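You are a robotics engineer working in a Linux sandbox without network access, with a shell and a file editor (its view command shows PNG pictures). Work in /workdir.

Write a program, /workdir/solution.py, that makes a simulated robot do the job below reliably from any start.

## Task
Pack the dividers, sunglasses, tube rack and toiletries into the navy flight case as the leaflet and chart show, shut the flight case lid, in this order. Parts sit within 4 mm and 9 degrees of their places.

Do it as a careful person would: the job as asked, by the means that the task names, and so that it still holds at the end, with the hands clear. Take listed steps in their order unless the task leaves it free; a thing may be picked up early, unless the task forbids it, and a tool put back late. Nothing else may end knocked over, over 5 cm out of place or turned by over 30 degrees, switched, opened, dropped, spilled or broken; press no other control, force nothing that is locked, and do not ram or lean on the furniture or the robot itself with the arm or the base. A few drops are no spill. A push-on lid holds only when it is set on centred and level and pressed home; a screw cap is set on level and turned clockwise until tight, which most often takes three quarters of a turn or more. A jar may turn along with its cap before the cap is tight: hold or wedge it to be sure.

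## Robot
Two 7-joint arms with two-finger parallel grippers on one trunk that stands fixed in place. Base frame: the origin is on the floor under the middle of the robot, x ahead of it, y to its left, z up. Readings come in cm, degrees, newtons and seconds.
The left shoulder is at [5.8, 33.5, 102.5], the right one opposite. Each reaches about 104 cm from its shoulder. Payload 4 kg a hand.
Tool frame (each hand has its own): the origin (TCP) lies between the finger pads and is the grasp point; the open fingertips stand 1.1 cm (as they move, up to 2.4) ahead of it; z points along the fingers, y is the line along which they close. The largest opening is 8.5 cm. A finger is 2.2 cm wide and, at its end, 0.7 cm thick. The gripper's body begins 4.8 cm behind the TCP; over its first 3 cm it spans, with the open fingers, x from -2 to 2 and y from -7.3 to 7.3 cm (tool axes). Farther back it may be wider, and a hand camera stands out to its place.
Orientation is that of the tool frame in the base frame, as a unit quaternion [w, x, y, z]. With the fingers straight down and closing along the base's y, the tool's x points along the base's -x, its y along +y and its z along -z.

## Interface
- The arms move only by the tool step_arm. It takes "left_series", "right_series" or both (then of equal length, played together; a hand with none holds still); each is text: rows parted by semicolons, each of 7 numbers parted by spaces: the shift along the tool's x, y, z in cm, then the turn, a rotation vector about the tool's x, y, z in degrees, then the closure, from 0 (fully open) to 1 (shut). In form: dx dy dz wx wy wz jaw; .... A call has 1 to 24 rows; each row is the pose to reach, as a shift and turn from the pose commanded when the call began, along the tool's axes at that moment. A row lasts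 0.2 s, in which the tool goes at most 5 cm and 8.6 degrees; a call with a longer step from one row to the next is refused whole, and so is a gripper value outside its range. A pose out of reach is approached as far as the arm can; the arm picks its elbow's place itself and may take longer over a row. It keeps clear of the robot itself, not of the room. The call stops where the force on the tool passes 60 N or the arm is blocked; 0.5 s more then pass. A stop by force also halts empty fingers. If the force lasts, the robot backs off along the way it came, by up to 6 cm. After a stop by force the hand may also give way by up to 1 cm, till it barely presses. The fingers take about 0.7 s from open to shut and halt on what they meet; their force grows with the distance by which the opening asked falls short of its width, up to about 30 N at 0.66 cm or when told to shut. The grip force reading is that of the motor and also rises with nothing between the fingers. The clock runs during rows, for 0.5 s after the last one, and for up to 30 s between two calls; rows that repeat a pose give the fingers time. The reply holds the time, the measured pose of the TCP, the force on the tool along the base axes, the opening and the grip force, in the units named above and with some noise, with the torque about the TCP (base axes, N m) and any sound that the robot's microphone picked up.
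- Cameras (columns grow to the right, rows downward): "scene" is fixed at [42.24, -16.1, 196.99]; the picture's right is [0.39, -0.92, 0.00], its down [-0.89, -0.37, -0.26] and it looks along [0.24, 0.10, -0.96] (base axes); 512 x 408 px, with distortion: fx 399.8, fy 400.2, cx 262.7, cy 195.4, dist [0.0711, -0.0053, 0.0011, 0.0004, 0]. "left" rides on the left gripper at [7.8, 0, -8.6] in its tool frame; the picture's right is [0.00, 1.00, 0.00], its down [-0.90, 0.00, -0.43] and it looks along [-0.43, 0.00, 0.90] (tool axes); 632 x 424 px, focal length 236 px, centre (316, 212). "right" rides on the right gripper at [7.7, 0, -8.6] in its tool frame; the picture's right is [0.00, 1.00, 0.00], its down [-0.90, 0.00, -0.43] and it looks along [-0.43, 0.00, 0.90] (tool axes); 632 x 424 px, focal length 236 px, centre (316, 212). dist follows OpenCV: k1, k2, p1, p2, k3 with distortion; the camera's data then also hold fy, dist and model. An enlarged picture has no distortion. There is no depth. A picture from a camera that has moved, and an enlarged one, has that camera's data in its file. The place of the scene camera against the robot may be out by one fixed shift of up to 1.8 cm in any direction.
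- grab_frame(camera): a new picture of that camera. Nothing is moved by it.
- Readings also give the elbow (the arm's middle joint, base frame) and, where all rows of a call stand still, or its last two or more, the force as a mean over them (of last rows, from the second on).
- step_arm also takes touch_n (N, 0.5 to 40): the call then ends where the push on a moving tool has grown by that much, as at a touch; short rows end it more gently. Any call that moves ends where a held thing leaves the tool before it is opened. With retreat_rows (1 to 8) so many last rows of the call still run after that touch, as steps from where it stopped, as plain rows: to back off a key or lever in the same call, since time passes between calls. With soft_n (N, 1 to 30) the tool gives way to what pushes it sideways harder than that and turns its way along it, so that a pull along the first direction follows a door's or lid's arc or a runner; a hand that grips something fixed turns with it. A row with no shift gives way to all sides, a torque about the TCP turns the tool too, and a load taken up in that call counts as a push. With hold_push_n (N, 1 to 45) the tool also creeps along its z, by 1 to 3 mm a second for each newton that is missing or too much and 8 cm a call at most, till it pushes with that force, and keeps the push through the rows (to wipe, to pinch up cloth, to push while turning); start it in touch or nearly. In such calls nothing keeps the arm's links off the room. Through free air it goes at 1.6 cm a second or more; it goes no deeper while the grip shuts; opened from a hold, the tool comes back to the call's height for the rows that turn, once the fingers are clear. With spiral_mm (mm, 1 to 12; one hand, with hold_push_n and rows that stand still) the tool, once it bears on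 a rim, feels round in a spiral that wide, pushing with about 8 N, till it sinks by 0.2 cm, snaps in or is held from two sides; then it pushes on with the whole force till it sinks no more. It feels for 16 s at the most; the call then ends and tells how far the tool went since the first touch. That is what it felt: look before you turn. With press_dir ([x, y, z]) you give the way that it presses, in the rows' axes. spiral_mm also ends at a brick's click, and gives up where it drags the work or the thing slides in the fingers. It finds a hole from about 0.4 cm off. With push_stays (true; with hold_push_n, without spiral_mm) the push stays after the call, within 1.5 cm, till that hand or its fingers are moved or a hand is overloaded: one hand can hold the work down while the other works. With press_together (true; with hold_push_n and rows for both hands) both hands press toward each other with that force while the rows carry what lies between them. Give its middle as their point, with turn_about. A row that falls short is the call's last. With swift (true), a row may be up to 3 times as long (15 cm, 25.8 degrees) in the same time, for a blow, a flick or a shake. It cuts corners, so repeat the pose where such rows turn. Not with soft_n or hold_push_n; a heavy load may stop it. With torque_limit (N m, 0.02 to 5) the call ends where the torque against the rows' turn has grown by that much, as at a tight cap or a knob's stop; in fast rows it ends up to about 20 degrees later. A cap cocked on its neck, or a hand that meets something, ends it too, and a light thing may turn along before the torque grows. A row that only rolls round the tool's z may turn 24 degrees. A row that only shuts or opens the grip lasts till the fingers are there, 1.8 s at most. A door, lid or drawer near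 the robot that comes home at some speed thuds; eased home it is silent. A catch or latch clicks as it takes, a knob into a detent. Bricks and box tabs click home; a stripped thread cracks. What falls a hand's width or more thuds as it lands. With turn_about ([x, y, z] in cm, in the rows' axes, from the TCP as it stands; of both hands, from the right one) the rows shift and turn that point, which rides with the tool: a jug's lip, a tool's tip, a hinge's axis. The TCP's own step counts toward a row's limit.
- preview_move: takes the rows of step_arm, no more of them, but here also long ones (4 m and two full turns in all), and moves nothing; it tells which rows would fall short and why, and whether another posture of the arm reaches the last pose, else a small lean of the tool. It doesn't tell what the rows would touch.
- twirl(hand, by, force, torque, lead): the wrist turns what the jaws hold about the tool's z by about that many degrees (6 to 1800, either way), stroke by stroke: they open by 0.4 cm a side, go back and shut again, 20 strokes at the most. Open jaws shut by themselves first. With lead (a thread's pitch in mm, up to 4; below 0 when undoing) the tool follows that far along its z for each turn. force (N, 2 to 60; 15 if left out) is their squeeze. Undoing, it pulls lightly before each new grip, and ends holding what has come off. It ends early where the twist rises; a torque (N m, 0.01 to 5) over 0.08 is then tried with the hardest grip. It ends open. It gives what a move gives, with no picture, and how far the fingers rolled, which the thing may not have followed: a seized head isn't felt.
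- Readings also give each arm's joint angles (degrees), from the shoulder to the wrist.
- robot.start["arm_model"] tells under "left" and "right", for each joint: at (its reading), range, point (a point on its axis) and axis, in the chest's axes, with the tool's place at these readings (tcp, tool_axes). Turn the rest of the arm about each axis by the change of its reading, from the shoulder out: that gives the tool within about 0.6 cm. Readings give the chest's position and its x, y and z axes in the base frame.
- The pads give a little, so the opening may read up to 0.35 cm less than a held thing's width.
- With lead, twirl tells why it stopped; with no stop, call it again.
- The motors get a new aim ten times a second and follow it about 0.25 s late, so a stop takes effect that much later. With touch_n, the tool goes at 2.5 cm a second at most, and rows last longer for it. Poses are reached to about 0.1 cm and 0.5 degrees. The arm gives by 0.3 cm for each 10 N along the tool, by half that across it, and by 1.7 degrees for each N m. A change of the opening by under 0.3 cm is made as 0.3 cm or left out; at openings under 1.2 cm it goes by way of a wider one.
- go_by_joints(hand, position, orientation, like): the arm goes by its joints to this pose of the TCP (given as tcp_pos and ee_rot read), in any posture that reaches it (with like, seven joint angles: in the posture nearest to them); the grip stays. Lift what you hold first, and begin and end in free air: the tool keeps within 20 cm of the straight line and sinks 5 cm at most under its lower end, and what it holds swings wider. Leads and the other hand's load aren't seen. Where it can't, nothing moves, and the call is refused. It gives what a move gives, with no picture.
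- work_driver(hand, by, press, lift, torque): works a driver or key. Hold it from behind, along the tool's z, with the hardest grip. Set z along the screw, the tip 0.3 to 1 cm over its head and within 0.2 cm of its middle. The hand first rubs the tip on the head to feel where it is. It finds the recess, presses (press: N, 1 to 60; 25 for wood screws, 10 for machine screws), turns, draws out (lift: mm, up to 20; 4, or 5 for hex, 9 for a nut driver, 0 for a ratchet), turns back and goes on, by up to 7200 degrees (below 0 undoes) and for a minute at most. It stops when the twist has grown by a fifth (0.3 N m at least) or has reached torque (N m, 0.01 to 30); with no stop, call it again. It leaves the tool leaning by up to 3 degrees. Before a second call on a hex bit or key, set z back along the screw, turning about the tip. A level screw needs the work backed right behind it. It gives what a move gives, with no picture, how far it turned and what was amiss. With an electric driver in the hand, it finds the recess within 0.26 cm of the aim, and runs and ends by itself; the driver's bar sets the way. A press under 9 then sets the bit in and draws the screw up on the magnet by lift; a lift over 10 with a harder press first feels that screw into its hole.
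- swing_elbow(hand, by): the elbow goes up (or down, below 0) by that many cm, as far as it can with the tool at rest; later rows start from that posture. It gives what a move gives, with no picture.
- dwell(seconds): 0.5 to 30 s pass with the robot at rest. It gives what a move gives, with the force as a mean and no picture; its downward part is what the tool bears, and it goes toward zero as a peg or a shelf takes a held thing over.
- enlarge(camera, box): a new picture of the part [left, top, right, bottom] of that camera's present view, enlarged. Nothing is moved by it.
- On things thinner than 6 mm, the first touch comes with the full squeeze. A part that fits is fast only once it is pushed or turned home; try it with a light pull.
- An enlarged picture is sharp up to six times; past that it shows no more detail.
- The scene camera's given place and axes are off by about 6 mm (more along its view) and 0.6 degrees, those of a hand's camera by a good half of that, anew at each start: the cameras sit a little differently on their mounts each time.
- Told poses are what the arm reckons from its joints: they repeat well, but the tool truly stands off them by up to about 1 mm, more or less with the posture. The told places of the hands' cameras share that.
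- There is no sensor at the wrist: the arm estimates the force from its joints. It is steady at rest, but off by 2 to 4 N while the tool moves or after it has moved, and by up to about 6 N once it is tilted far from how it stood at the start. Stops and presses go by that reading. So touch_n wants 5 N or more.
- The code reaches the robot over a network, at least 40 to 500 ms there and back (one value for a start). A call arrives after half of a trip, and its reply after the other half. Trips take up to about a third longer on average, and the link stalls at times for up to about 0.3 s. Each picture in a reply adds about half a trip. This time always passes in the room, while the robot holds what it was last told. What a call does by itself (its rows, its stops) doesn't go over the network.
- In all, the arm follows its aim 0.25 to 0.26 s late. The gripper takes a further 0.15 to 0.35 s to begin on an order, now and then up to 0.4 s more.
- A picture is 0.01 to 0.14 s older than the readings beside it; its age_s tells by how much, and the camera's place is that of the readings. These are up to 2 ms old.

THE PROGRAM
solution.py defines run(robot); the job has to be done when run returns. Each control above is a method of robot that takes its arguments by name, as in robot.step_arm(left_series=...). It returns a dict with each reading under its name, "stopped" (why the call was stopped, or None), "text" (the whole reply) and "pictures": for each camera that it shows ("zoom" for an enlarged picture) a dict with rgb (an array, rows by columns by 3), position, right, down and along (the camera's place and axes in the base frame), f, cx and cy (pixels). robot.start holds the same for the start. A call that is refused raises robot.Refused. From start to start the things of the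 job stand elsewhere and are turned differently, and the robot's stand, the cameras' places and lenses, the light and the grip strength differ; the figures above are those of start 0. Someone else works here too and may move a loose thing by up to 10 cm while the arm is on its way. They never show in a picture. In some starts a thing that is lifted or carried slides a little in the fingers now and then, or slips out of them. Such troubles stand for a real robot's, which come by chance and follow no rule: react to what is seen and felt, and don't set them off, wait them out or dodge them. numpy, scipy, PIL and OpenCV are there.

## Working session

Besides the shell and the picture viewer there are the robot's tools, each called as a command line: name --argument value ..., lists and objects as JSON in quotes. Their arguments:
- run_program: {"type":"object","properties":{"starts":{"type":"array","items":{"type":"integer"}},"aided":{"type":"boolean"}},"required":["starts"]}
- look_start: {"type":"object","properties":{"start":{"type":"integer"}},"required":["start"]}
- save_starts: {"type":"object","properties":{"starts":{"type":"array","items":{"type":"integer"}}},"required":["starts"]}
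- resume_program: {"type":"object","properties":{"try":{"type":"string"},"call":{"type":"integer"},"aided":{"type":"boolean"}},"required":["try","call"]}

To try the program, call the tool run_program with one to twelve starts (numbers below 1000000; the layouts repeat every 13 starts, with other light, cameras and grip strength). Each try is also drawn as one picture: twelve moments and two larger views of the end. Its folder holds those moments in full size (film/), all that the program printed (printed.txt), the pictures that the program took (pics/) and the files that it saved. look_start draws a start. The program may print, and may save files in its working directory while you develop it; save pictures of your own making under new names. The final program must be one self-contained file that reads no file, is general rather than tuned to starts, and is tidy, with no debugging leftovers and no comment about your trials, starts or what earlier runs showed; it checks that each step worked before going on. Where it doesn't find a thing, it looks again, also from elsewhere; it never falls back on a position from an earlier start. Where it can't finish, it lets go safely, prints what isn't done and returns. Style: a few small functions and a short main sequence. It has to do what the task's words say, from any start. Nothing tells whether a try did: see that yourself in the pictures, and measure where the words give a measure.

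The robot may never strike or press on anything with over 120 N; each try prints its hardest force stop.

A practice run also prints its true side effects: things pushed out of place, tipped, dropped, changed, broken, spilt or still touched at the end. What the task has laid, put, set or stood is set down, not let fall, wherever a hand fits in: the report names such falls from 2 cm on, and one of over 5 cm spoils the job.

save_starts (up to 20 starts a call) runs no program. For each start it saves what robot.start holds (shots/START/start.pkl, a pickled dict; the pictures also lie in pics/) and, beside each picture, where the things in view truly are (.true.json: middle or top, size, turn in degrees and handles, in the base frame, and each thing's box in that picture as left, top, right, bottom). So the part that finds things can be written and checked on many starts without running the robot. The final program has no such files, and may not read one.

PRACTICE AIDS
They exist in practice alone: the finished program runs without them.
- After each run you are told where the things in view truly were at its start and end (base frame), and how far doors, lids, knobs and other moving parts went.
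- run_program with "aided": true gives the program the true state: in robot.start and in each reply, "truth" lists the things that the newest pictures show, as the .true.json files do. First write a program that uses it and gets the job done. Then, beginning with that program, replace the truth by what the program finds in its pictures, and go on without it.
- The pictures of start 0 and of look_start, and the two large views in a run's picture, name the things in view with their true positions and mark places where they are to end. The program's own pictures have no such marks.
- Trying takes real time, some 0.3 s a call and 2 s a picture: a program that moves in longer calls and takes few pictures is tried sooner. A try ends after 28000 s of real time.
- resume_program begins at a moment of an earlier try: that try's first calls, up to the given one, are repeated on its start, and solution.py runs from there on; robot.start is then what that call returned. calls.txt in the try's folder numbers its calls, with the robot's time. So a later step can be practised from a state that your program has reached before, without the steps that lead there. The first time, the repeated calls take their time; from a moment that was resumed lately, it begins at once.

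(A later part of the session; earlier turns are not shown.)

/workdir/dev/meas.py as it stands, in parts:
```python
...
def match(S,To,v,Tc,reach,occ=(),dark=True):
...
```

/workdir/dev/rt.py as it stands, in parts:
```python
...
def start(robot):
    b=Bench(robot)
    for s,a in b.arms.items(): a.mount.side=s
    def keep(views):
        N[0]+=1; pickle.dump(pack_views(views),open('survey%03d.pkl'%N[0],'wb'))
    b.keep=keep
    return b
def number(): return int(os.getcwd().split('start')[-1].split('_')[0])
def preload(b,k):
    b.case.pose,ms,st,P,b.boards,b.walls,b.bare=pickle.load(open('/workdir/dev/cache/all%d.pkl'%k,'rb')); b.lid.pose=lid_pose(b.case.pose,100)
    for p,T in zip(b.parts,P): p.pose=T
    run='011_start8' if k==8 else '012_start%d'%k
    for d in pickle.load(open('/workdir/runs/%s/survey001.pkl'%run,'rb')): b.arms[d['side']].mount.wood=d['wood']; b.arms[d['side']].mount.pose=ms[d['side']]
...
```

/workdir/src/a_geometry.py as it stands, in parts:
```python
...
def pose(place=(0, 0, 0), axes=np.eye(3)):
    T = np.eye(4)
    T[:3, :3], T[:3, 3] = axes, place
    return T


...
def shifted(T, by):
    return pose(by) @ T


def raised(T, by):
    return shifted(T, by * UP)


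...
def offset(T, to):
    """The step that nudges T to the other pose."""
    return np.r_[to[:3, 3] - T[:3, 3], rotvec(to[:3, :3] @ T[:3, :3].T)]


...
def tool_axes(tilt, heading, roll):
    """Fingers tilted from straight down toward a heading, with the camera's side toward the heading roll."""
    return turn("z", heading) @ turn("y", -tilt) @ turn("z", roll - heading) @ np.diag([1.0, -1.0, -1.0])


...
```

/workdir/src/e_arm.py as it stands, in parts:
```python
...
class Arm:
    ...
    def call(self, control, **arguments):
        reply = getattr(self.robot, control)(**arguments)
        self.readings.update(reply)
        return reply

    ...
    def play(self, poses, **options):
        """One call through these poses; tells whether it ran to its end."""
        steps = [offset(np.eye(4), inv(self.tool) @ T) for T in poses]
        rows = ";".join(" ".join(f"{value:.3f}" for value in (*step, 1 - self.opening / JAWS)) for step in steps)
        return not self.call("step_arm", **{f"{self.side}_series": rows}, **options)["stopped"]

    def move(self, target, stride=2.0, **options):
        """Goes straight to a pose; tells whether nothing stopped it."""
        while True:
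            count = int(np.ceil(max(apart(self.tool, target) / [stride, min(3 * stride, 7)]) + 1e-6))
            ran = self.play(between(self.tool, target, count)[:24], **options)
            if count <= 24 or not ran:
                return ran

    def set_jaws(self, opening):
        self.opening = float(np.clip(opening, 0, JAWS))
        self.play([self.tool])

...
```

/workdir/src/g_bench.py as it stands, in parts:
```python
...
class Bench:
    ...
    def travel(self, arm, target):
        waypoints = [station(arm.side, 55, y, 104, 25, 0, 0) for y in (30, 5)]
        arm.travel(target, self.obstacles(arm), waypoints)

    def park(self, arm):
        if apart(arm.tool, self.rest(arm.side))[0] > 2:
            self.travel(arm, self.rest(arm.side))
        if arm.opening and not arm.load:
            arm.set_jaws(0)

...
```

```bash
cd /workdir/src; cat h_work.py; cd ../dev; cat rt.py drv_pack.py sv.py show.py; cat /workdir/solution.py | head -50
```

```text
from g_bench import *
# ---------------------------------------------------------------- handling
DEBUG=lambda *a,**k:None
STAND = [0.1] * 3 + [0.1] * 3


def outline(thing, T=None):
    return apply(thing.pose if T is None else T, thing.shape.corners)


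def confirm(bench, part):
    """Looks whether a resting part is still where it was seen, and corrects its pose."""
    views, before = bench.look(outline(part)), part.pose
    free = springs(part, [0.4, 0.4, 0.15, 1.5, 1.5, 5] if part.pose[2, 2] > 0.9 else [0.2] * 3 + [3] * 3)
    for view in views:
        free |= springs(view.stand, [0.05] * 6)
    quality, length = fit([part], views, free, COARSE[1:], bench.things(part))[part]
    note('  confirm',quality,length,offset(before,part.pose),DEBUG('confirm',[part],views,bench.things(part)))
    return quality > 0.75 * WELL_SEEN[part.kind]


def measure(bench, arm, leeway, holder=None, reaches=FINE, guesses=()):
    """Measures how the load sits in the hand and, given a holder, where the hand is against that."""
    part, tool = arm.load, arm.tool
    part.pose = tool @ arm.hold
    points = outline(part)
    if holder:
        foot = points[points[:, 2] < points[:, 2].min() + 4.5]
        points = np.vstack([foot + [1.2, 1.2, 0], foot - [1.2, 1.2, 0], outline(part, bench.goal(part))[:, :] * [1, 1, 0] + [1, 1, bench.level + INSERT]])
    views, things = bench.look(points), [part] + [holder] * bool(holder)
    if guesses:
        part.pose = best_fits(part.shape, [(1, tool @ hold) for hold in guesses], views, bench.things(part), leeway, 99, 0, tool)[0][1]
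    free = springs(part, leeway, tool)
    for view in views:
        free |= springs(view.stand, STAND if holder else [0.02] * 6)
    seen = fit(things, views, free, reaches, bench.things(*things))
    stand = next((view.stand.pose for view in views if view.mount is arm.mount), tool)
    note('  measure',*[np.array(seen[t]) for t in things],'hold',offset(arm.hold,inv(stand)@part.pose),'stand',offset(tool,stand)[:3],DEBUG('measure',things,views,bench.things(*things)))
    arm.bias, arm.hold = stand @ inv(tool) @ arm.bias, inv(stand) @ part.pose
    return seen[part][0]


def close_on(arm, part, grip):
    arm.set_jaws(0)
    note('  gripped',arm.read('width'),'of',grip.width,arm.read('gripper_force'),arm.read('wrist_force'))
    if arm.read("width") < min(0.4 * grip.width, grip.width - 0.5):
        raise Trouble(f"the fingers missed the {part.name}")
    arm.load, arm.hold = part, inv(grip.tool)


def pick(bench, part):
    planner = bench.planner(part)
    side, grip = planner.first_hold()
    cost, (tool, opening) = planner.take(side, grip, "here")
    note(part.name,side,'grip',grip.point,grip.width,ang(tool),'cost',cost,'opening',opening)
    arm = bench.arms[side]
    bench.park(bench.arms[OTHER[side]])
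    arm.set_jaws(opening)
    bench.travel(arm, tool @ pose(-STAND_OFF * UP))
    before = part.pose
    if not confirm(bench, part):
        raise Trouble(f"the {part.name} is not where it was")
    tool = shifted(tool, apply(part.pose @ inv(before), tool[:3, 3]) - tool[:3, 3])
    arm.move(tool @ pose(-4.5 * UP))
    if not arm.move(tool, 0.5, touch_n=8):
        note('  touched',offset(arm.tool,tool))
    close_on(arm, part, grip)
    unturned = min((inv(arm.tool) @ T for T in twins(part, part.pose)), key=lambda hold: apart(hold, arm.hold)[1])
    note('  askew',apart(arm.hold,unturned))
    arm.move(lifted(side, arm.tool, 3), 0.6)
    measure(bench, arm, [0.5, 0.3, 0.5, 5, 6, 5], guesses=[arm.hold] + between(arm.hold, unturned, 1 + int(apart(arm.hold, unturned)[1] / 6)))
    return arm


def put(bench, arm, tool, packing):
    part, side = arm.load, arm.side
    seat, entry = tool @ arm.hold, ENTRY[part.kind] if packing else 0.5
    obstacles = bench.obstacles(arm)
    above = max((lifted(side, tool, entry + by) for by in (2.5, 5, 8)), key=lambda T: min(clearance(side, T, arm.width, obstacles, arm.cargo), 1.2))
    note('  put',ang(tool),'packing',packing)
    bench.travel(arm, above)
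    holder = bench.holder(part) if packing else None
    measure(bench, arm, [0.4, 0.15, 0.4, 2, 4, 2], holder, COARSE)
    for _ in range(3):
        arm.move(raised(seat, entry + 0.4) @ inv(arm.hold), 1.0)
        measure(bench, arm, [0.1, 0.1, 0.1, 1, 1, 1], holder)
        miss = offset(arm.tool @ arm.hold, raised(seat, entry + 0.4))
        note('  miss',miss)
        if np.linalg.norm(miss[:2]) < 0.04:
            break
    arm.move(raised(seat, entry + 0.3) @ inv(arm.hold), 1.0)
    floor = bench.goal(part)[2, 3] if packing else bench.level
    ran = arm.move(raised(seat, -0.2 * (seat[2, 3] < floor + 0.1)) @ inv(arm.hold), 0.15, touch_n=6)
    short = (arm.tool @ arm.hold)[2, 3] - seat[2, 3]
    note('  down',ran,offset(seat,arm.tool@arm.hold),arm.read('wrist_force'))
    if short > 0.3:
        arm.play([arm.tool] * 4, hold_push_n=8, spiral_mm=3, press_dir=(-UP @ arm.tool[:3, :3]).tolist())
        note('  spiral',offset(seat,arm.tool@arm.hold),arm.readings['stopped'],[l for l in arm.readings['text'].split('\n') if ': ' not in l[:26]])
        ran = arm.move(raised(arm.tool,seat[2,3]-(arm.tool@arm.hold)[2,3]), 0.15, touch_n=8)
        note('  down',ran,offset(seat,arm.tool@arm.hold),arm.read('wrist_force'))
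    part.pose = bench.goal(part) @ pose(axes=turn('z',round(rotvec(bench.goal(part)[:3,:3].T@seat[:3,:3])[2]/180)*180*(part.twin==180))) if packing else seat
    arm.set_jaws(arm.width + 0.7)
    arm.load = None
    arm.move(raised(arm.tool, 2.5), 0.5)
    arm.move(lifted(side, arm.tool, 4))
    confirm(bench, part)
    note('  rests',offset(bench.goal(part),part.pose))


def hand_over(bench, giver, grip, meeting):
    part, taker = giver.load, bench.arms[OTHER[giver.side]]
    note('  hand over',grip.point,ang(meeting@inv(giver.hold)),ang(meeting@grip.tool))
    bench.travel(giver, meeting @ inv(giver.hold))
    measure(bench, giver, [0.4, 0.15, 0.4, 3, 4, 3], reaches=COARSE)
    taker.set_jaws(grip.width + 2.3)
    bench.travel(taker, part.pose @ grip.tool @ pose(-STAND_OFF * UP))
    measure(bench, giver, [0.3, 0.15, 0.3, 2, 3, 2], reaches=COARSE)
    taker.move(part.pose @ grip.tool @ pose(-4.5 * UP))
    taker.move(part.pose @ grip.tool, 0.5, touch_n=8)
    close_on(taker, part, grip)
    giver.set_jaws(giver.width + 1.4)
    giver.load = None
    giver.move(giver.tool @ pose(-STAND_OFF * UP), 1.0)
    bench.park(giver)
    measure(bench, taker, [0.4, 0.15, 0.4, 3, 4, 3], reaches=COARSE)
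    return taker


def pack(bench, part):
    arm = None
    for _ in range(8):
        arm = arm or pick(bench, part)
        planner, grip = bench.planner(part), Grip(inv(arm.hold), arm.width)
        cost, where = planner.deliver(arm.side, grip)
        if cost == NEVER:
            cost, plan = planner.hand_over(arm.side, grip)
            if plan is None: raise Trouble('no way on')
            arm = hand_over(bench, arm, *plan)
            continue
        put(bench, arm, planner.put(arm.side, grip, where)[1], where == "goal")
        if where == "goal":
            bench.packed.append(part)
            return
        arm = None
def ang(T): z=T[:3,2]; return 't%d h%d r%d'%(np.degrees(np.arccos(-z[2].clip(-1,1))),np.degrees(np.arctan2(z[1],z[0])),np.degrees(np.arctan2(T[1,0],T[0,0])))
"""run-time helpers for development"""
import os,sys,pickle,time,traceback
os.environ['OMP_NUM_THREADS']=os.environ['OPENBLAS_NUM_THREADS']='1'
sys.path.insert(0,'/workdir/src')
import h_work
from h_work import *
cv2.setNumThreads(1)
np.set_printoptions(precision=2,suppress=True,linewidth=200)
def pack_views(views):
    return [dict(jpg=cv2.imencode('.png',v.rgb[...,::-1])[1],f=v.f,middle=v.middle,stand=v.stand.pose,sid=id(v.stand),mount=v.mount.pose,side=v.mount.side,wood=v.mount.wood,hands=v.hands) for v in views]
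N=[0]
def debug(tag,things,views,others):
    N[0]+=1
    pickle.dump(dict(tag=tag,things=[(getattr(t,'name','case'),t.pose) for t in things],views=pack_views(views),others=others),open('d%03d.pkl'%N[0],'wb')); return '#%d'%N[0]
h_work.DEBUG=debug
def start(robot):
    b=Bench(robot)
    for s,a in b.arms.items(): a.mount.side=s
    def keep(views):
        N[0]+=1; pickle.dump(pack_views(views),open('survey%03d.pkl'%N[0],'wb'))
    b.keep=keep
    return b
def number(): return int(os.getcwd().split('start')[-1].split('_')[0])
def preload(b,k):
    b.case.pose,ms,st,P,b.boards,b.walls,b.bare=pickle.load(open('/workdir/dev/cache/all%d.pkl'%k,'rb')); b.lid.pose=lid_pose(b.case.pose,100)
    for p,T in zip(b.parts,P): p.pose=T
    run='011_start8' if k==8 else '012_start%d'%k
    for d in pickle.load(open('/workdir/runs/%s/survey001.pkl'%run,'rb')): b.arms[d['side']].mount.wood=d['wood']; b.arms[d['side']].mount.pose=ms[d['side']]
def extra(arm): return [l for l in arm.readings['text'].split('\n') if not l.startswith(('left','right','time','chest'))]+[{k:v for k,v in arm.readings.items() if 'ound' in k}]
import sys; sys.path.insert(0,'/workdir/dev')
from rt import *
def run(robot):
    t0=time.time(); b=start(robot); k=number()%13
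    with open('printed_full.txt','w') as f:
      old=sys.stdout; sys.stdout=f
      try:
        b.survey(); note('time',time.time()-t0,time.process_time())
        for p in (b.parts[:6] if k in (1,3,5,7,12,2,4) else b.parts[6:]):
            if p.pose is None: continue
            try: pack(b,p)
            except Trouble as e:
                traceback.print_exc(file=sys.stdout,limit=-2)
                for a in b.arms.values():
                    if a.load: a.set_jaws(a.width+2); a.load=None; a.move(lifted(a.side,a.tool,4))
            note('time',time.time()-t0,time.process_time(),b.arms['left'].readings['time'])
      except Exception: traceback.print_exc(file=sys.stdout)
      sys.stdout=old
from show import *
import g_bench
from g_bench import *
class R: start={}
def surveyed(k):
    run='011_8' if k==8 else '012_%d'%k
    V=unpack(pickle.load(open(folder(run)+'/survey001.pkl','rb')))
    b=Bench(R)
    for v in V: b.arms[v.side].mount=v.mount
    f='/workdir/dev/cache/case%d.pkl'%k
    if os.path.exists(f):
        b.case.pose,ms,st=pickle.load(open(f,'rb')); b.lid.pose=lid_pose(b.case.pose,100)
        for s in ms: b.arms[s].mount.pose=ms[s]
        for v,p in zip(V,st): v.stand.pose=p
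    else:
        b.find_case(V); pickle.dump((b.case.pose,{s:a.mount.pose for s,a in b.arms.items()},[v.stand.pose for v in V]),open(f,'wb'))
    return b,V
import os
def solved(k):
    b,V=surveyed(k); b.case.pose,ms,st,P,b.boards,b.walls,b.bare=pickle.load(open('/workdir/dev/cache/all%d.pkl'%k,'rb')); b.lid.pose=lid_pose(b.case.pose,100)
    for s in ms: b.arms[s].mount.pose=ms[s]
    for v,p in zip(V,st): v.stand.pose=p
    for p,T in zip(b.parts,P): p.pose=T
    return b,V
"""show.py RUN n n n ... : overlays of debug dumps"""
from off import *
import glob
PL={p.name:p.shape for p in packing_list()}; PL['case']=SH['case']; PL['lid']=SH['lid']
def unpack(L):
    V=[]; st={}; mo={}
    for d in L:
        m=mo.setdefault(d['side'],Placed(d['mount'])); m.wood=d['wood']; m.side=d['side']
        rgb=cv2.imdecode(d['jpg'],1)[...,::-1].copy()
        v=View(dict(rgb=rgb,f=d['f'],cx=d['middle'][0],cy=d['middle'][1]),st.setdefault(d['sid'],Placed(d['stand'])),m,d['hands']); v.rgb=v.raw=rgb; v.side=d['side']; V.append(v)
    return V
def folder(r): return glob.glob('/workdir/runs/'+r.replace('_','_start') )[0]
def dump(run,n):
    d=pickle.load(open(folder(run)+'/d%03d.pkl'%n,'rb')); T=[]
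    for name,p in d['things']: t=Placed(p,PL[name]); t.name=name; T.append(t)
    return T,unpack(d['views']),d['others']
if __name__=='__main__':
    ims=[]
    for a in sys.argv[1:]:
        if '_' in a: run=a; continue
        raw=a.endswith('r'); T,V,O=dump(run,int(a.rstrip('r')))
        for v in V:
            im=draw([] if raw else T,v,O); cv2.putText(im,'%s #%s'%(run,a),(4,16),0,.55,(255,255,255),2); ims.append(im)
    tile(ims,2 if len(ims)<5 else 3 if len(ims)%3==0 else 4,'/workdir/v/a.png',1 if len(ims)<5 or len(ims)%3==0 else .75)
import sys; sys.path.insert(0,'/workdir/dev')
from rt import *
def run(robot):
    b=start(robot); k=number()%13; preload(b,k)
    b.park(b.arms['right']); arm=b.arms['left']; p=b.parts[5]; arm.set_jaws(0)
    note(p.pose[:3])
    yaw=np.degrees(np.arctan2(p.pose[1,0],p.pose[0,0])); R=tool_axes(24,yaw-90,yaw)
    def at(xs,zs,h,w=0): return pose(apply(p.pose,(xs,0,zs))*[1,1,0]+[0,0,74+h],R)@pose(-fingertip(w)*UP)
    b.travel(arm,at(0,1.3,5))
    for xs,zs in ((0,3.7),(1.3,1.2),(0,0.6),(-1.5,1.2)):
        arm.move(at(xs,zs,4)); arm.move(at(xs,zs,0),.12,touch_n=5)
        note(xs,zs,'tip height',apply(arm.tool,fingertip(0)*UP)[2]-74,arm.read('wrist_force')); arm.move(at(xs,zs,4))
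    arm.set_jaws(2.4); arm.move(at(0,3.6,4,.8)); arm.move(at(0,3.6,1.35,.8),.2,touch_n=5); note(offset(arm.tool,at(0,3.6,1.35,.8)))
    arm.set_jaws(0); note('width',arm.read('width'),arm.read('wrist_force')); arm.move(raised(arm.tool,4),.5); note('width',arm.read('width'),arm.readings['stopped'])
    arm.call('enlarge',camera='left',box=[160,100,476,312])
    arm.move(raised(arm.tool,-3.8),.5,touch_n=5); arm.set_jaws(2.4); arm.move(raised(arm.tool,6))
    def lid(angle): return pose(apply(lid_pose(b.case.pose,angle),(-11.0,0,.75)),tool_axes(np.interp(angle,[0,100],[50,38]),0,0))@pose((0.5-fingertip(4.3))*UP)
    arm.set_jaws(6.0); b.travel(arm,lid(100)@pose(-6*UP)); arm.move(lid(100),.5,touch_n=8); a=100
    def angle():
        V=b.look(outline(b.lid)); t=Placed(None,b.lid.shape); res=[]
        for x in np.arange(a+2,max(a-12,-1),-2):
            t.pose=lid_pose(b.case.pose,x); q=fit([t],V,springs(t,[.05,.05,.05,.01,3,.01],b.case.pose@HINGE),(.5,.3,.2,.1),b.case.body)[t][0]; res.append((round(q,2),round(rotvec(t.pose[:3,:3])[1],1)))
        return max(res)
    for n in (55,50,45,40,35,30):
        arm.set_jaws(0)
        if arm.width<4: note('lost the tab'); break
        arm.play([lid(x) for x in np.linspace(a,n,20)[1:]]+[lid(n)]*2); a=n; b.lid.pose=lid_pose(b.case.pose,a)
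        arm.set_jaws(6); arm.call('dwell',seconds=10); note(n,angle(),extra(arm))
    else:
        arm.set_jaws(0); arm.play([lid(x) for x in np.linspace(a,0,23)[1:]]+[lid(0)]*2); note(extra(arm)); arm.set_jaws(6)
    a=0; b.lid.pose=lid_pose(b.case.pose,0); arm.move(arm.tool@pose(-8*UP)); arm.set_jaws(0); note('down',angle())
    top=pose(apply(b.lid.pose,(-7,0,7)),tool_axes(0,0,0))@pose(-fingertip(0)*UP)
    b.travel(arm,raised(top,4))
    for f in (6,12,15):
        arm.move(raised(top,-2),.1,touch_n=f); note(f,offset(top,arm.tool)[:3],arm.read('wrist_force'),extra(arm))
    arm.move(raised(top,5)); note('pressed',angle())
    arm.move(shifted(arm.tool,(-5,15,5))); b.arms['right'].call('enlarge',camera='right',box=b.arms['right'].frame(outline(b.case)).tolist())
```

View /workdir/start0/pics/000_scene.png

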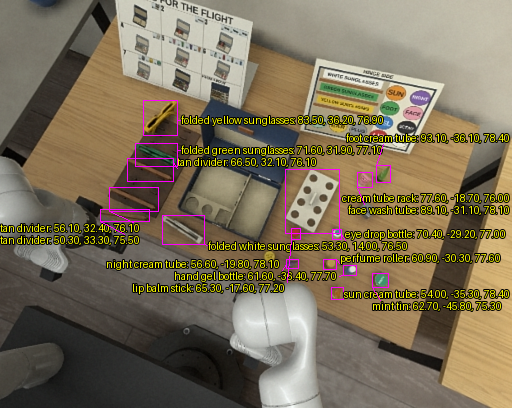

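```bash
cd /workdir/dev; cat off.py truth.py t_p1.py t_sv.py | cut -c1-260; ls /workdir/dev /workdir/dev/cache | tr '\n' ' '; nproc; free -m
```

```text
"""offline helpers"""
from viz import *; from truth import *; sys.path.insert(0,'/workdir/src')
from f_plan import *
NONE=np.zeros((0,5,3))
def views_of(run):
    S=load(run); M={s:Placed(CAMERA.copy()) for s in SIDES}; V=[]
    for s in S:
        r=s['reading'];sd=s['side']
        if s['name']=='full':
            w=round(r[sd+'_width'],2); st=Placed(pose(r[sd+'_tcp_pos'],rot_of(r[sd+'_ee_rot']))); st.width=w; st.told=st.pose
            cam=pose(s['position'],Rot.from_matrix(np.stack([s['right'],s['down'],s['along']],1)).as_matrix()); st.toldcam=cam
        v=View(s,st,M[sd],moved(st.pose,hand_body(w)[:12])); v.name=s['name']; v.side=sd; v.raw=s['rgb']; V.append(v)
    for sd in SIDES: M[sd].wood=wood_shade([v for v in V if v.side==sd and v.name=='tile'])
    return V,M
def draw(things,v,others=NONE,k=1,crop=None):
    im=np.clip(v.raw[...,::-1]*1.25,0,255).astype(np.uint8); o=np.zeros(2)
    if crop:
        t=things[0]; c,z=v.project(apply(t.pose,t.shape.centre)); h=max(8,int(t.shape.radius*1.2*v.f/z)); o=np.round(c-h); k=crop/2/h
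        im=cv2.warpAffine(im,np.array([[k,0,-k*o[0]+k/2-.5],[0,k,-k*o[1]+k/2-.5]]),(crop,crop),flags=cv2.INTER_CUBIC)
    elif k!=1: im=cv2.resize(im,None,fx=k,fy=k,interpolation=cv2.INTER_CUBIC)
    for t in things:
        i,_=showing(t,v,np.concatenate([others]+[x.body for x in things if x is not t])); q,_=v.project(apply(t.pose,t.shape.points[i]))
        for p in (q-o)*k-.5: cv2.circle(im,(int(p[0]*16),int(p[1]*16)),12,(255,0,255),-1,cv2.LINE_AA,4)
    return im

SH={'divider':divider_shape(),'white':sunglasses_shape('white',.8),'green':sunglasses_shape('green',.98),'yellow':sunglasses_shape('yellow',.665),'rack':rack_shape(),
 'sun':tube_shape('orange','white',8.7),'night':tube_shape('purple','plum',8.1),'foot':tube_shape('leaf','moss',8.7),'face':tube_shape('pink','white',8.1),
 'gel':bottle_shape('blue','white',5.8,.9,7.4),'perfume':bottle_shape('black','gold',4.5,1.2,7.2),'lip':bottle_shape('red','red',3.5,1.2,6.4),'eye':bottle_shape('white','teal',4.12,.78,6.),
 'mint':pot_shape('steel','mint',2.,2.6),'ear':pot_shape('yellow','yellow',1.6,3.),'plug':plug_shape(),'case':case_shape(),'lid':lid_shape()}
def true_pose(t):
    R=turn('z',t['yaw']+(90 if t['short']=='rack' else 0)); return pose(np.array(t['centre'])-[0,0,t['size'][2]/2],R)
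def eul(T): return np.r_[T[:3,3],Rot.from_matrix(T[:3,:3]).as_euler('xyz',degrees=True)]
def load_gt(k):
    g=pickle.load(open('/workdir/dev/gt.pkl','rb'))[k]; V,M=views_of(RUNS[k])
    for s in M: M[s].pose=g['mounts'][s]
    for v,p in zip(V,g['stands']): v.stand.pose=p
    P=[]
    for n,T in g['parts']: p=Placed(T,SH[n]); p.name=n; P.append(p)
    C=Placed(g['case'],SH['case']); L=Placed(lid_pose(C.pose,100),SH['lid']); C.name='case'; L.name='lid'
    return V,M,P,C,L
def labels(things,v):
    H,W=v.rgb.shape[:2]; lab=np.full((H,W),-1); own=np.full((H,W),-1); Z=np.full((H,W),500.); eye=v.camera[:3,3]
    for n,t in enumerate(things):
        e=apply(inv(t.pose),eye); f=list(t.shape.firsts)+[len(t.shape.planes)]
        for j,(col,cor) in enumerate(t.shape.pieces):
            q,z=v.project(apply(t.pose,cor))
            if z.min()<1: continue
            lo=np.maximum(q.min(0),0).astype(int); hi=np.minimum(q.max(0)+1,[W,H]).astype(int)
            if (hi<=lo).any(): continue
            x,y=np.meshgrid(np.arange(lo[0],hi[0]),np.arange(lo[1],hi[1])); x,y=x.ravel(),y.ravel(); r=v.rays(np.c_[x,y]+.5)@t.pose[:3,:3]
            pl=t.shape.planes[f[j]:f[j+1]]; den=r@pl[:,:3].T; tt=-(pl[:,:3]@e+pl[:,3])/(den+1e-12)
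            a=np.where(den<0,tt,-1).max(1); b=np.where(den>0,tt,1e4).min(1); hit=a<b
            a=a-(.25 if col=='lens' else .08 if col=='mint' else 0); hit&=a<Z[y,x]
            Z[y[hit],x[hit]]=a[hit]; lab[y[hit],x[hit]]=COLOURS.index(col or 'lining'); own[y[hit],x[hit]]=n
    x,y=np.meshgrid(np.arange(0,W,4),np.arange(0,H,4)); h=first_hit(eye,v.rays(np.c_[x.ravel(),y.ravel()]+2.),v.hands,.3).reshape(x.shape)<100
    h=cv2.resize(h.astype(np.uint8),(W,H),interpolation=0)>0; lab[h]=-2; own[h]=-2
    return lab,own
import json,glob,numpy as np
RUNS={0:'010_start13',1:'009_start1',10:'010_start23',**{k:'010_start%d'%k for k in (2,3,4,5,6,7,8,9,11,12)}}
SHORT={'tan divider':'divider','folded white sunglasses':'white','folded green sunglasses':'green','folded yellow sunglasses':'yellow','cream tube rack':'rack','sun cream tube':'sun','night cream tube':'night','foot cream tube':'foot','face wash tube':'face','
def truth(k):
    out=[]
    for f in glob.glob(f'/workdir/shots/{k%13}/pics/*.true.json'):
        for t in json.load(open(f))['things']:
            t['short']=SHORT.get(t['name'],t['name'])
            if not any(o['name']==t['name'] and np.linalg.norm(np.subtract(o['centre'],t['centre']))<.5 for o in out): out.append(t)
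    if k%13==3 and not any(t['short']=='rack' for t in out): out.append(dict(short='rack',name='cream tube rack',centre=[94.6,-3.2,76],yaw=51,tilt=0,size=[9.8,18.2,4]))
    if k%13==10 and not any(t['short']=='lip' for t in out): out.append(dict(short='lip',name='lip balm stick',centre=[94.2,-8.6,77.2],yaw=0,tilt=0,size=[2.4,2.4,6.4]))
    return out
from off import *
short=['divider']*3+['white','green','yellow','rack','sun','night','foot','face','gel','perfume','lip','eye','plug','ear','mint']
ENTRY={'divider':3.4,'sunglasses':3.4,'rack':3.4,'tube':1.5,'bottle':1.5,'plug':.9,'pot':.9}
G=pickle.load(open('gt.pkl','rb'))
def ang(T): z=T[:3,2]; return 't%d h%d r%d'%(np.degrees(np.arccos(-z[2].clip(-1,1))),np.degrees(np.arctan2(z[1],z[0])),np.degrees(np.arctan2(T[1,0],T[0,0])))
for k in map(int,sys.argv[1:]):
    parts=packing_list(); F=pickle.load(open('found%d.pkl'%k,'rb')); C=Placed(G[k]['case'],SH['case']); L=Placed(lid_pose(C.pose,100),SH['lid'])
    for p,f in zip(parts,F): p.pose=f[1]
    fixed=np.concatenate([bodies([C,L]),block(0,150,-99,99,50,74)])
    for p,n in zip(parts,short):
        t0=time.time(); goal=(C.pose if p.holder=='case' else parts[6].pose)@p.place; obs=np.concatenate([fixed,bodies([q for q in parts if q is not p])])
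        def pick(side,g,b): return cheapest(pick_poses(side,p,p.pose,g),lambda T,_:pick_gap(side,p,p.pose,g,T,obs),b)
        def put(side,g,b): return cheapest(put_poses(side,p,goal,g,True),lambda T,_:put_gap(side,g,T,obs,ENTRY[p.kind]),b)
        low=lambda c:min([x[0] for x in c],default=NEVER)
        cand=[(g.cost+low(pick_poses(s,p,p.pose,g))+low(put_poses(s,p,goal,g,True)),(s,g)) for s in SIDES for g in grips(p)]
        def ex(it,b):
            s,g=it; l1,l2=low(pick_poses(s,p,p.pose,g)),low(put_poses(s,p,goal,g,True))
            c2,r2=put(s,g,b+l2)
            if r2 is None: return NEVER,None
            c1,r1=pick(s,g,b+l1+l2-c2); return c1+c2-l1-l2,(s,g,c1,r1,c2,r2)
        c,r=cheapest(cand,ex)
        if r: print(k,'%8s %5s %.1f'%(n,r[0],c),r[1].point.round(1),r[1].width,'pick %.1f'%r[2],ang(r[3][0]),r[3][1],'| put %.1f'%r[4],ang(r[5]),'%.2f'%clearance(r[0],r[5],round(r[1].width+.5,1),obs),'%.1fs'%(time.time()-t0))
        else: print(k,n,'NONE','%.1fs'%(time.time()-t0))
        p.pose=goal
from sv import *
g_bench.note=lambda *a:None
NAME={'sun cream':'sun','night cream':'night','foot cream':'foot','face wash':'face','hand gel':'gel','lip balm':'lip','eye drops':'eye','earplug pot':'ear','mint tin':'mint','tube rack':'rack'}
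for k in map(int,sys.argv[1:]):
    t0=time.process_time(); b,V=surveyed(k); b.boards=find_boards(b.floor_votes(V)); b.find_parts(V,False); P=[p for p in b.parts if p.pose is not None]; seen=b.refine(P,V); b.map_table(V); out=[]
    for p in b.parts:
        n=NAME.get(p.name,p.name.split()[0])
        if p.pose is None: out.append(n.upper()+'-MISSING'); continue
        c=apply(p.pose,p.shape.centre); d=min([np.linalg.norm(c-t['centre']) for t in truth(k) if t['short']==n],default=-1); d=9 if n=="plug" and c[0]>92 else d
        out.append('%s %d%s'%(n[:3],seen[p][0]*100,'' if d<.3 else ' OFF%.1f'%d))
    print(k,np.round(b.case.pose[:3,3],2),'%ds'%(time.process_time()-t0),*out,flush=True)
    pickle.dump((b.case.pose,{s:a.mount.pose for s,a in b.arms.items()},[v.stand.pose for v in V],[p.pose for p in b.parts],b.boards,b.walls,b.bare),open('cache/all%d.pkl'%k,'wb'))
/workdir/dev: __pycache__ ba.py base.py cache cal.pkl case_fit.pkl case_fit2.pkl cases.pkl colours.pkl colours_old.pkl data.py drv_pack.py f_case.py f_case2.py f_parts.py f_parts2.py found0.pkl found1.pkl found10.pkl found11.pkl found12.pkl found2.pkl found3.pkl found4.pkl found5.pkl found6.pkl found7.pkl found8.pkl found9.pkl gt.pkl gt_old.pkl k2.py kin.py m_case.py m_parts.py meas.py o1 o2 o_sun.py off.py ortho.py parts_fit.pkl parts_fit2.pkl rt.py samples.pkl samples2.pkl show.py sv.py t_bd.py t_case0.py t_cls.py t_col.py t_crop.py t_em.py t_gt.py t_hand.py t_ik.py t_lab.py t_list.py t_p1.py t_pad.py t_pad2.py t_pl.py t_s1.py t_s2.py t_s3.py t_s4.py t_s5.py t_sg.py t_sg2.py t_show.py t_sv.py t_tab.py tile.py truth.py viz.py  /workdir/dev/cache: all0.pkl all1.pkl all10.pkl all11.pkl all12.pkl all2.pkl all3.pkl all4.pkl all5.pkl all6.pkl all7.pkl all8.pkl all9.pkl case0.pkl case1.pkl case10.pkl case11.pkl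 case12.pkl case2.pkl case3.pkl case4.pkl case5.pkl case6.pkl case7.pkl case8.pkl case9.pkl votes0.pkl votes1.pkl votes10.pkl votes11.pkl votes12.pkl votes2.pkl votes3.pkl votes4.pkl votes5.pkl votes6.pkl votes7.pkl votes8.pkl votes9.pkl 2
               total        used        free      shared  buff/cache   available
Mem:            3984         338        3552          13         324        3645
Swap:              0           0           0
```

```bash
cd /workdir; cat > solution.py <<'E'
import sys; sys.path.insert(0,'/workdir/dev')
from rt import *
np.set_printoptions(precision=3)
def run(robot):
    b=start(robot); k=number()%13; preload(b,k)
    b.park(b.arms['left']); arm=b.arms['right']; arm.set_jaws(0)
    T=pose((68,-3,90),tool_axes(8,0,0)); b.travel(arm,raised(T,3))
    def e(t): return np.round(offset(t,arm.tool),3)
    print('travel',e(raised(T,3)))
    arm.move(T,1.0); print('down',e(T))
    for i in range(3): arm.play([arm.tool]); print('still',e(T))
    arm.move(T,1.0); print('again',e(T))
    for d in ((.1,0,0),(0,0,0),(0,.1,0),(0,0,0),(.05,0,0),(0,0,0),(-.2,0,0),(0,0,0)):
        t=shifted(T,d); arm.move(t,1.0); a=e(t); arm.call('dwell',seconds=1); print(d,a,'dwell',e(t)[:3])
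    for d in ((.1,0,0),(0,0,0),(0,.1,0),(0,0,0)):
        t=shifted(T,d); arm.play([t]*4); print('x4',d,e(t))
    for z in (.3,.6,1.2,3):
        t=raised(T,-z); arm.move(t,.15,touch_n=6); print('desc',z,e(t))
    arm.move(T,.5); print('up',e(T))
    for z in (.3,.6,1.2):
        t=raised(T,-z); arm.move(t,.15,touch_n=6); print('desc',z,e(t))
    print(arm.readings['text'][:900])
E
cd runs; grep -h -i "stopped\|left the" 012_start*/printed_full.txt | cut -c1-220 | sort | uniq -c | sort -rn | head; python - <<'E'
import glob,re,collections,numpy as np
Q=collections.defaultdict(list)
for f in glob.glob('/workdir/runs/012_start*/printed_full.txt'):
    name=None
    for l in open(f):
        m=re.match(r'^(\w[\w ]*) (left|right) grip',l)
        if m: name=m.group(1)
        m=re.match(r'^  measure \[ *([\d.]+) +([\d.]+) *\] (?:\[ *([\d.]+) +([\d.]+) *\])?',l)
        if m:
            Q[name,'held+h' if m.group(3) else 'held'].append(float(m.group(1)))
            if m.group(3): Q[name,'holder'].append(float(m.group(3)))
        m=re.match(r'^  confirm ([\d.]+)',l)
        if m: Q[name,'confirm'].append(float(m.group(1)))
for n in sorted({k[0] for k in Q}): print(n,*['%s %s'%(t,np.percentile(Q[n,t],[0,15,50]).round(2)) for t in ('confirm','held','held+h','holder') if Q[n,t]])
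E
```

```text
      2 a_geometry.Trouble: the right arm was stopped on its way: stopped (right hand): the held thing left the tool; the commanded pose is now the measured one
      2     raise Trouble(f"the {self.side} arm was stopped on its way: {reply['stopped']}")
      1   spiral [-0.72  0.14 -0.38 -0.52  0.86  0.82] stopped in row 4 (right hand): it sank and bears again, or is held from two sides; the commanded pose is now the measured one ["right joints allow a turn about the tool's z 
      1   spiral [-0.13  0.05  0.12  0.17 -0.63  0.01] stopped in row 4 (right hand): it sank and bears again, or is held from two sides; the commanded pose is now the measured one ["right joints allow a turn about the tool's z 
      1   spiral [ 0.87 -0.06  1.48  0.89 -2.37 -1.26] stopped in row 4 (right hand): it sank and bears again, or is held from two sides; the commanded pose is now the measured one ["right joints allow a turn about the tool's z 
      1   spiral [ 0.21 -0.11  1.63  0.41 -1.34 -0.32] stopped in row 4 (right hand): it sank and bears again, or is held from two sides; the commanded pose is now the measured one ["right joints allow a turn about the tool's z 
      1   spiral [ 0.    0.22  0.1  -0.37 -1.37 -0.13] stopped in row 4 (right hand): it sank and bears again, or is held from two sides; the commanded pose is now the measured one ["right joints allow a turn about the tool's z 
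divider confirm [0.55 0.64 0.75] held [0.59 0.68 0.71] held+h [0.57 0.67 0.72] holder [0.67 0.69 0.73]
earplug pot confirm [0.62 0.64 0.74] held [0.56 0.58 0.66] held+h [0.25 0.32 0.4 ] holder [0.55 0.56 0.62]
eye drops confirm [0.06 0.57 0.72] held [0.54 0.56 0.61] held+h [0.42 0.47 0.49] holder [0.04 0.05 0.21]
face wash confirm [0.14 0.29 0.36] held [0.43 0.46 0.51] held+h [0.32 0.34 0.5 ] holder [0.05 0.06 0.08]
foot cream confirm [0.05 0.35 0.5 ] held [0.46 0.48 0.56] held+h [0.33 0.38 0.53] holder [0.05 0.05 0.06]
green sunglasses confirm [0.11 0.64 0.66] held [0.61 0.62 0.64] held+h [0.6  0.61 0.64] holder [0.69 0.71 0.74]
hand gel confirm [0.07 0.56 0.63] held [0.3  0.43 0.57] held+h [0.36 0.41 0.45] holder [0.04 0.05 0.11]
lip balm confirm [0.01 0.29 0.66] held [0.35 0.4  0.54] held+h [0.13 0.13 0.42] holder [0.02 0.02 0.08]
mint tin confirm [0.25 0.38 0.48] held [0.3  0.3  0.32] held+h [0.29 0.33 0.37] holder [0.4 0.4 0.4]
night cream confirm [0.07 0.24 0.57] held [0.48 0.55 0.61] held+h [0.28 0.29 0.32] holder [0.05 0.08 0.2 ]
perfume confirm [0.02 0.33 0.56] held [0.55 0.56 0.57] held+h [0.29 0.35 0.46] holder [0.04 0.06 0.12]
plug confirm [0.13 0.3  0.51] held [0.29 0.34 0.4 ] held+h [0.42 0.45 0.62] holder [0.65 0.66 0.7 ]
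sun cream confirm [0.24 0.38 0.52] held [0.53 0.55 0.58] held+h [0.48 0.48 0.55] holder [0.02 0.03 0.09]
tube rack confirm [0.37 0.76 0.88] held [0.88 0.89 0.91] held+h [0.85 0.85 0.86] holder [0.72 0.73 0.74]
white sunglasses confirm [0.25 0.64 0.65] held [0.57 0.62 0.66] held+h [0.58 0.62 0.64] holder [0.66 0.67 0.71]
yellow sunglasses confirm [0.25 0.67 0.69] held [0.49 0.61 0.63]
```

run_program --starts '[0]'

```text
start 0: the program ran to its end; ended at 63 s after 41 calls; force stops 0; side effects: none; picture: runs/016_start0/film.png
truly, at the start (base frame, cm): tan divider middle [56.1, 32.4, 76.1], turned -92.0 degrees; tan divider middle [50.3, 33.3, 75.5], turned 104.0 degrees; tan divider middle [66.5, 32.1, 76.1], turned -92.0 degrees; folded white sunglasses middle [53.3, 14.0, 76.5], turned -99.0 degrees; folded green sunglasses middle [71.6, 31.9, 77.1], turned -92.0 degrees; folded yellow sunglasses middle [83.5, 36.2, 76.9], turned 163.0 degrees; cream tube rack middle [77.6, -18.7, 76.0], turned -95.0 degrees; sun cream tube middle [54.0, -35.3, 78.4], turned 4.0 degrees; night cream tube middle [56.6, -19.8, 78.1], turned 118.0 degrees; foot cream tube middle [93.1, -36.1, 78.4], turned -179.0 degrees; face wash tube middle [89.1, -31.1, 78.1], turned 69.0 degrees; hand gel bottle middle [61.6, -36.4, 77.7], turned 165.0 degrees; perfume roller middle [60.9, -30.3, 77.6], turned 24.0 degrees; lip balm stick middle [65.3, -17.6, 77.2], turned -99.0 degrees; eye drop bottle middle [70.4, -29.2, 77.0], turned -74.0 degrees; mint tin middle [62.7, -45.8, 75.3], turned -16.0 degrees
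truly, at the end (base frame, cm): tan divider middle [56.1, 32.4, 76.1], turned -92.0 degrees; tan divider middle [50.3, 33.3, 75.5], turned 104.0 degrees; tan divider middle [66.5, 32.1, 76.1], turned -92.0 degrees; folded white sunglasses middle [53.3, 14.0, 76.5], turned -99.0 degrees; folded green sunglasses middle [71.6, 31.9, 77.1], turned -92.0 degrees; folded yellow sunglasses middle [83.5, 36.2, 76.9], turned 163.0 degrees; cream tube rack middle [77.6, -18.7, 76.0], turned -95.0 degrees; sun cream tube middle [54.0, -35.3, 78.4], turned 4.0 degrees; night cream tube middle [56.6, -19.8, 78.1], turned 118.0 degrees; foot cream tube middle [93.1, -36.1, 78.4], turned -179.0 degrees; face wash tube middle [89.1, -31.1, 78.1], turned 69.0 degrees; hand gel bottle middle [61.6, -36.4, 77.7], turned 165.0 degrees; perfume roller middle [60.9, -30.3, 77.6], turned 24.0 degrees; lip balm stick middle [65.3, -17.6, 77.2], turned -99.0 degrees; eye drop bottle middle [70.4, -29.2, 77.0], turned -74.0 degrees; mint tin middle [62.7, -45.8, 75.3], turned -16.0 degrees
travel [ 0.03   0.01  -0.02  -0.237  0.09   0.098]
down [-0.01  -0.01   0.04   0.245  0.204 -0.213]
still [-0.01   0.02   0.08   0.253  0.09  -0.327]
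still [-0.01   0.02   0.08   0.253  0.09  -0.327]
still [-0.01   0.02   0.08   0.253  0.09  -0.327]
again [-0.02   0.03  -0.02  -0.13  -0.024  0.221]
(0.1, 0, 0) [ 0.02  -0.05  -0.04  -0.13  -0.024  0.221] dwell [ 0.01 -0.05 -0.03]
(0, 0, 0) [-0.02   0.01  -0.04   0.245  0.09  -0.213] dwell [-0.02  0.01 -0.04]
(0, 0.1, 0) [ 0.06  -0.04   0.01  -0.13  -0.024  0.221] dwell [ 0.03 -0.01  0.  ]
(0, 0, 0) [-0.04  -0.04   0.03   0.    -0.024  0.   ] dwell [-0.05 -0.02  0.02]
(0.05, 0, 0) [-0.01   0.03   0.    -0.008 -0.024  0.114] dwell [-0.01  0.02  0.02]
(0, 0, 0) [ 0.04   0.02   0.02   0.024 -0.024 -0.343] dwell [0.04 0.02 0.01]
(-0.2, 0, 0) [ 0.03   0.     0.04  -0.008 -0.024  0.114] dwell [0.02 0.02 0.  ]
(0, 0, 0) [-0.03  -0.04   0.02  -0.008 -0.024  0.114] dwell [-0.03 -0.03  0.04]
x4 (0.1, 0, 0) [-0.05   0.    -0.08  -0.008 -0.024  0.114]
x4 (0, 0, 0) [ 0.04   0.03   0.04   0.024 -0.024 -0.343]
x4 (0, 0.1, 0) [-0.01   0.     0.03  -0.008 -0.024  0.114]
x4 (0, 0, 0) [ 0.05  -0.02  -0.09  -0.008 -0.024  0.114]
desc 0.3 [-0.04   0.     0.06   0.    -0.024  0.   ]
desc 0.6 [-0.01   0.02  -0.05  -0.008 -0.024  0.114]
desc 1.2 [ 0.02  -0.04   0.04   0.032 -0.024 -0.457]
desc 3 [ 0.01  -0.03   0.    -0.008 -0.024  0.114]
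up [-0.07   0.09  -0.02  -0.008 -0.024  0.114]
desc 0.3 [ 0.03  -0.1    0.02  -0.008 -0.024  0.114]
desc 0.6 [ 0.02   0.04  -0.01  -0.008 -0.024  0.114]
desc 1.2 [ 0.04   0.     0.06  -0.09   0.319 -0.351]
time: 62.7
left_tcp_pos: [46.03, 36.99, 102.0]
left_ee_rot: [0.195, 0.804, -0.374, 0.42]
left_wrist_force: [-1.4, -0.1, 1.6]
left_moment: [0.36, 0.12, 0.4]
left_width: 0.0
left_gripper_force: 24.4
left_joint angles: [-86.9, 27.2, -56.5, 119.6, -45.6, 48.4, 117.1]
left_elbow: [6.22, 51.79, 140.11]
right_tcp_pos: [68.04, -3.0, 88.86]
right_ee_rot: [0.001, 0.998, -0.003, 0.067]
right_wrist_force: [-0.2, 1.4, 0.2]
right_moment: [-0.28, -0.1, -0.14]
right_width: 0.0
right_gripper_force: 24.4
right_joint angles: [17.8, 58.2, -28.8, 46.7, 29.8, 73.7, -40.1]
right_elbow: [40.08, -22.7, 124.9]
right joints allow a turn about the tool's z of: [150.0, -220.0]
chest position: [-0.03, 0.0, 102.48]
chest axes: [[1.0, 0.0, 0.0], [0.0, 1.0, 0.0], [0.0, 0.0, 1.0]]
```

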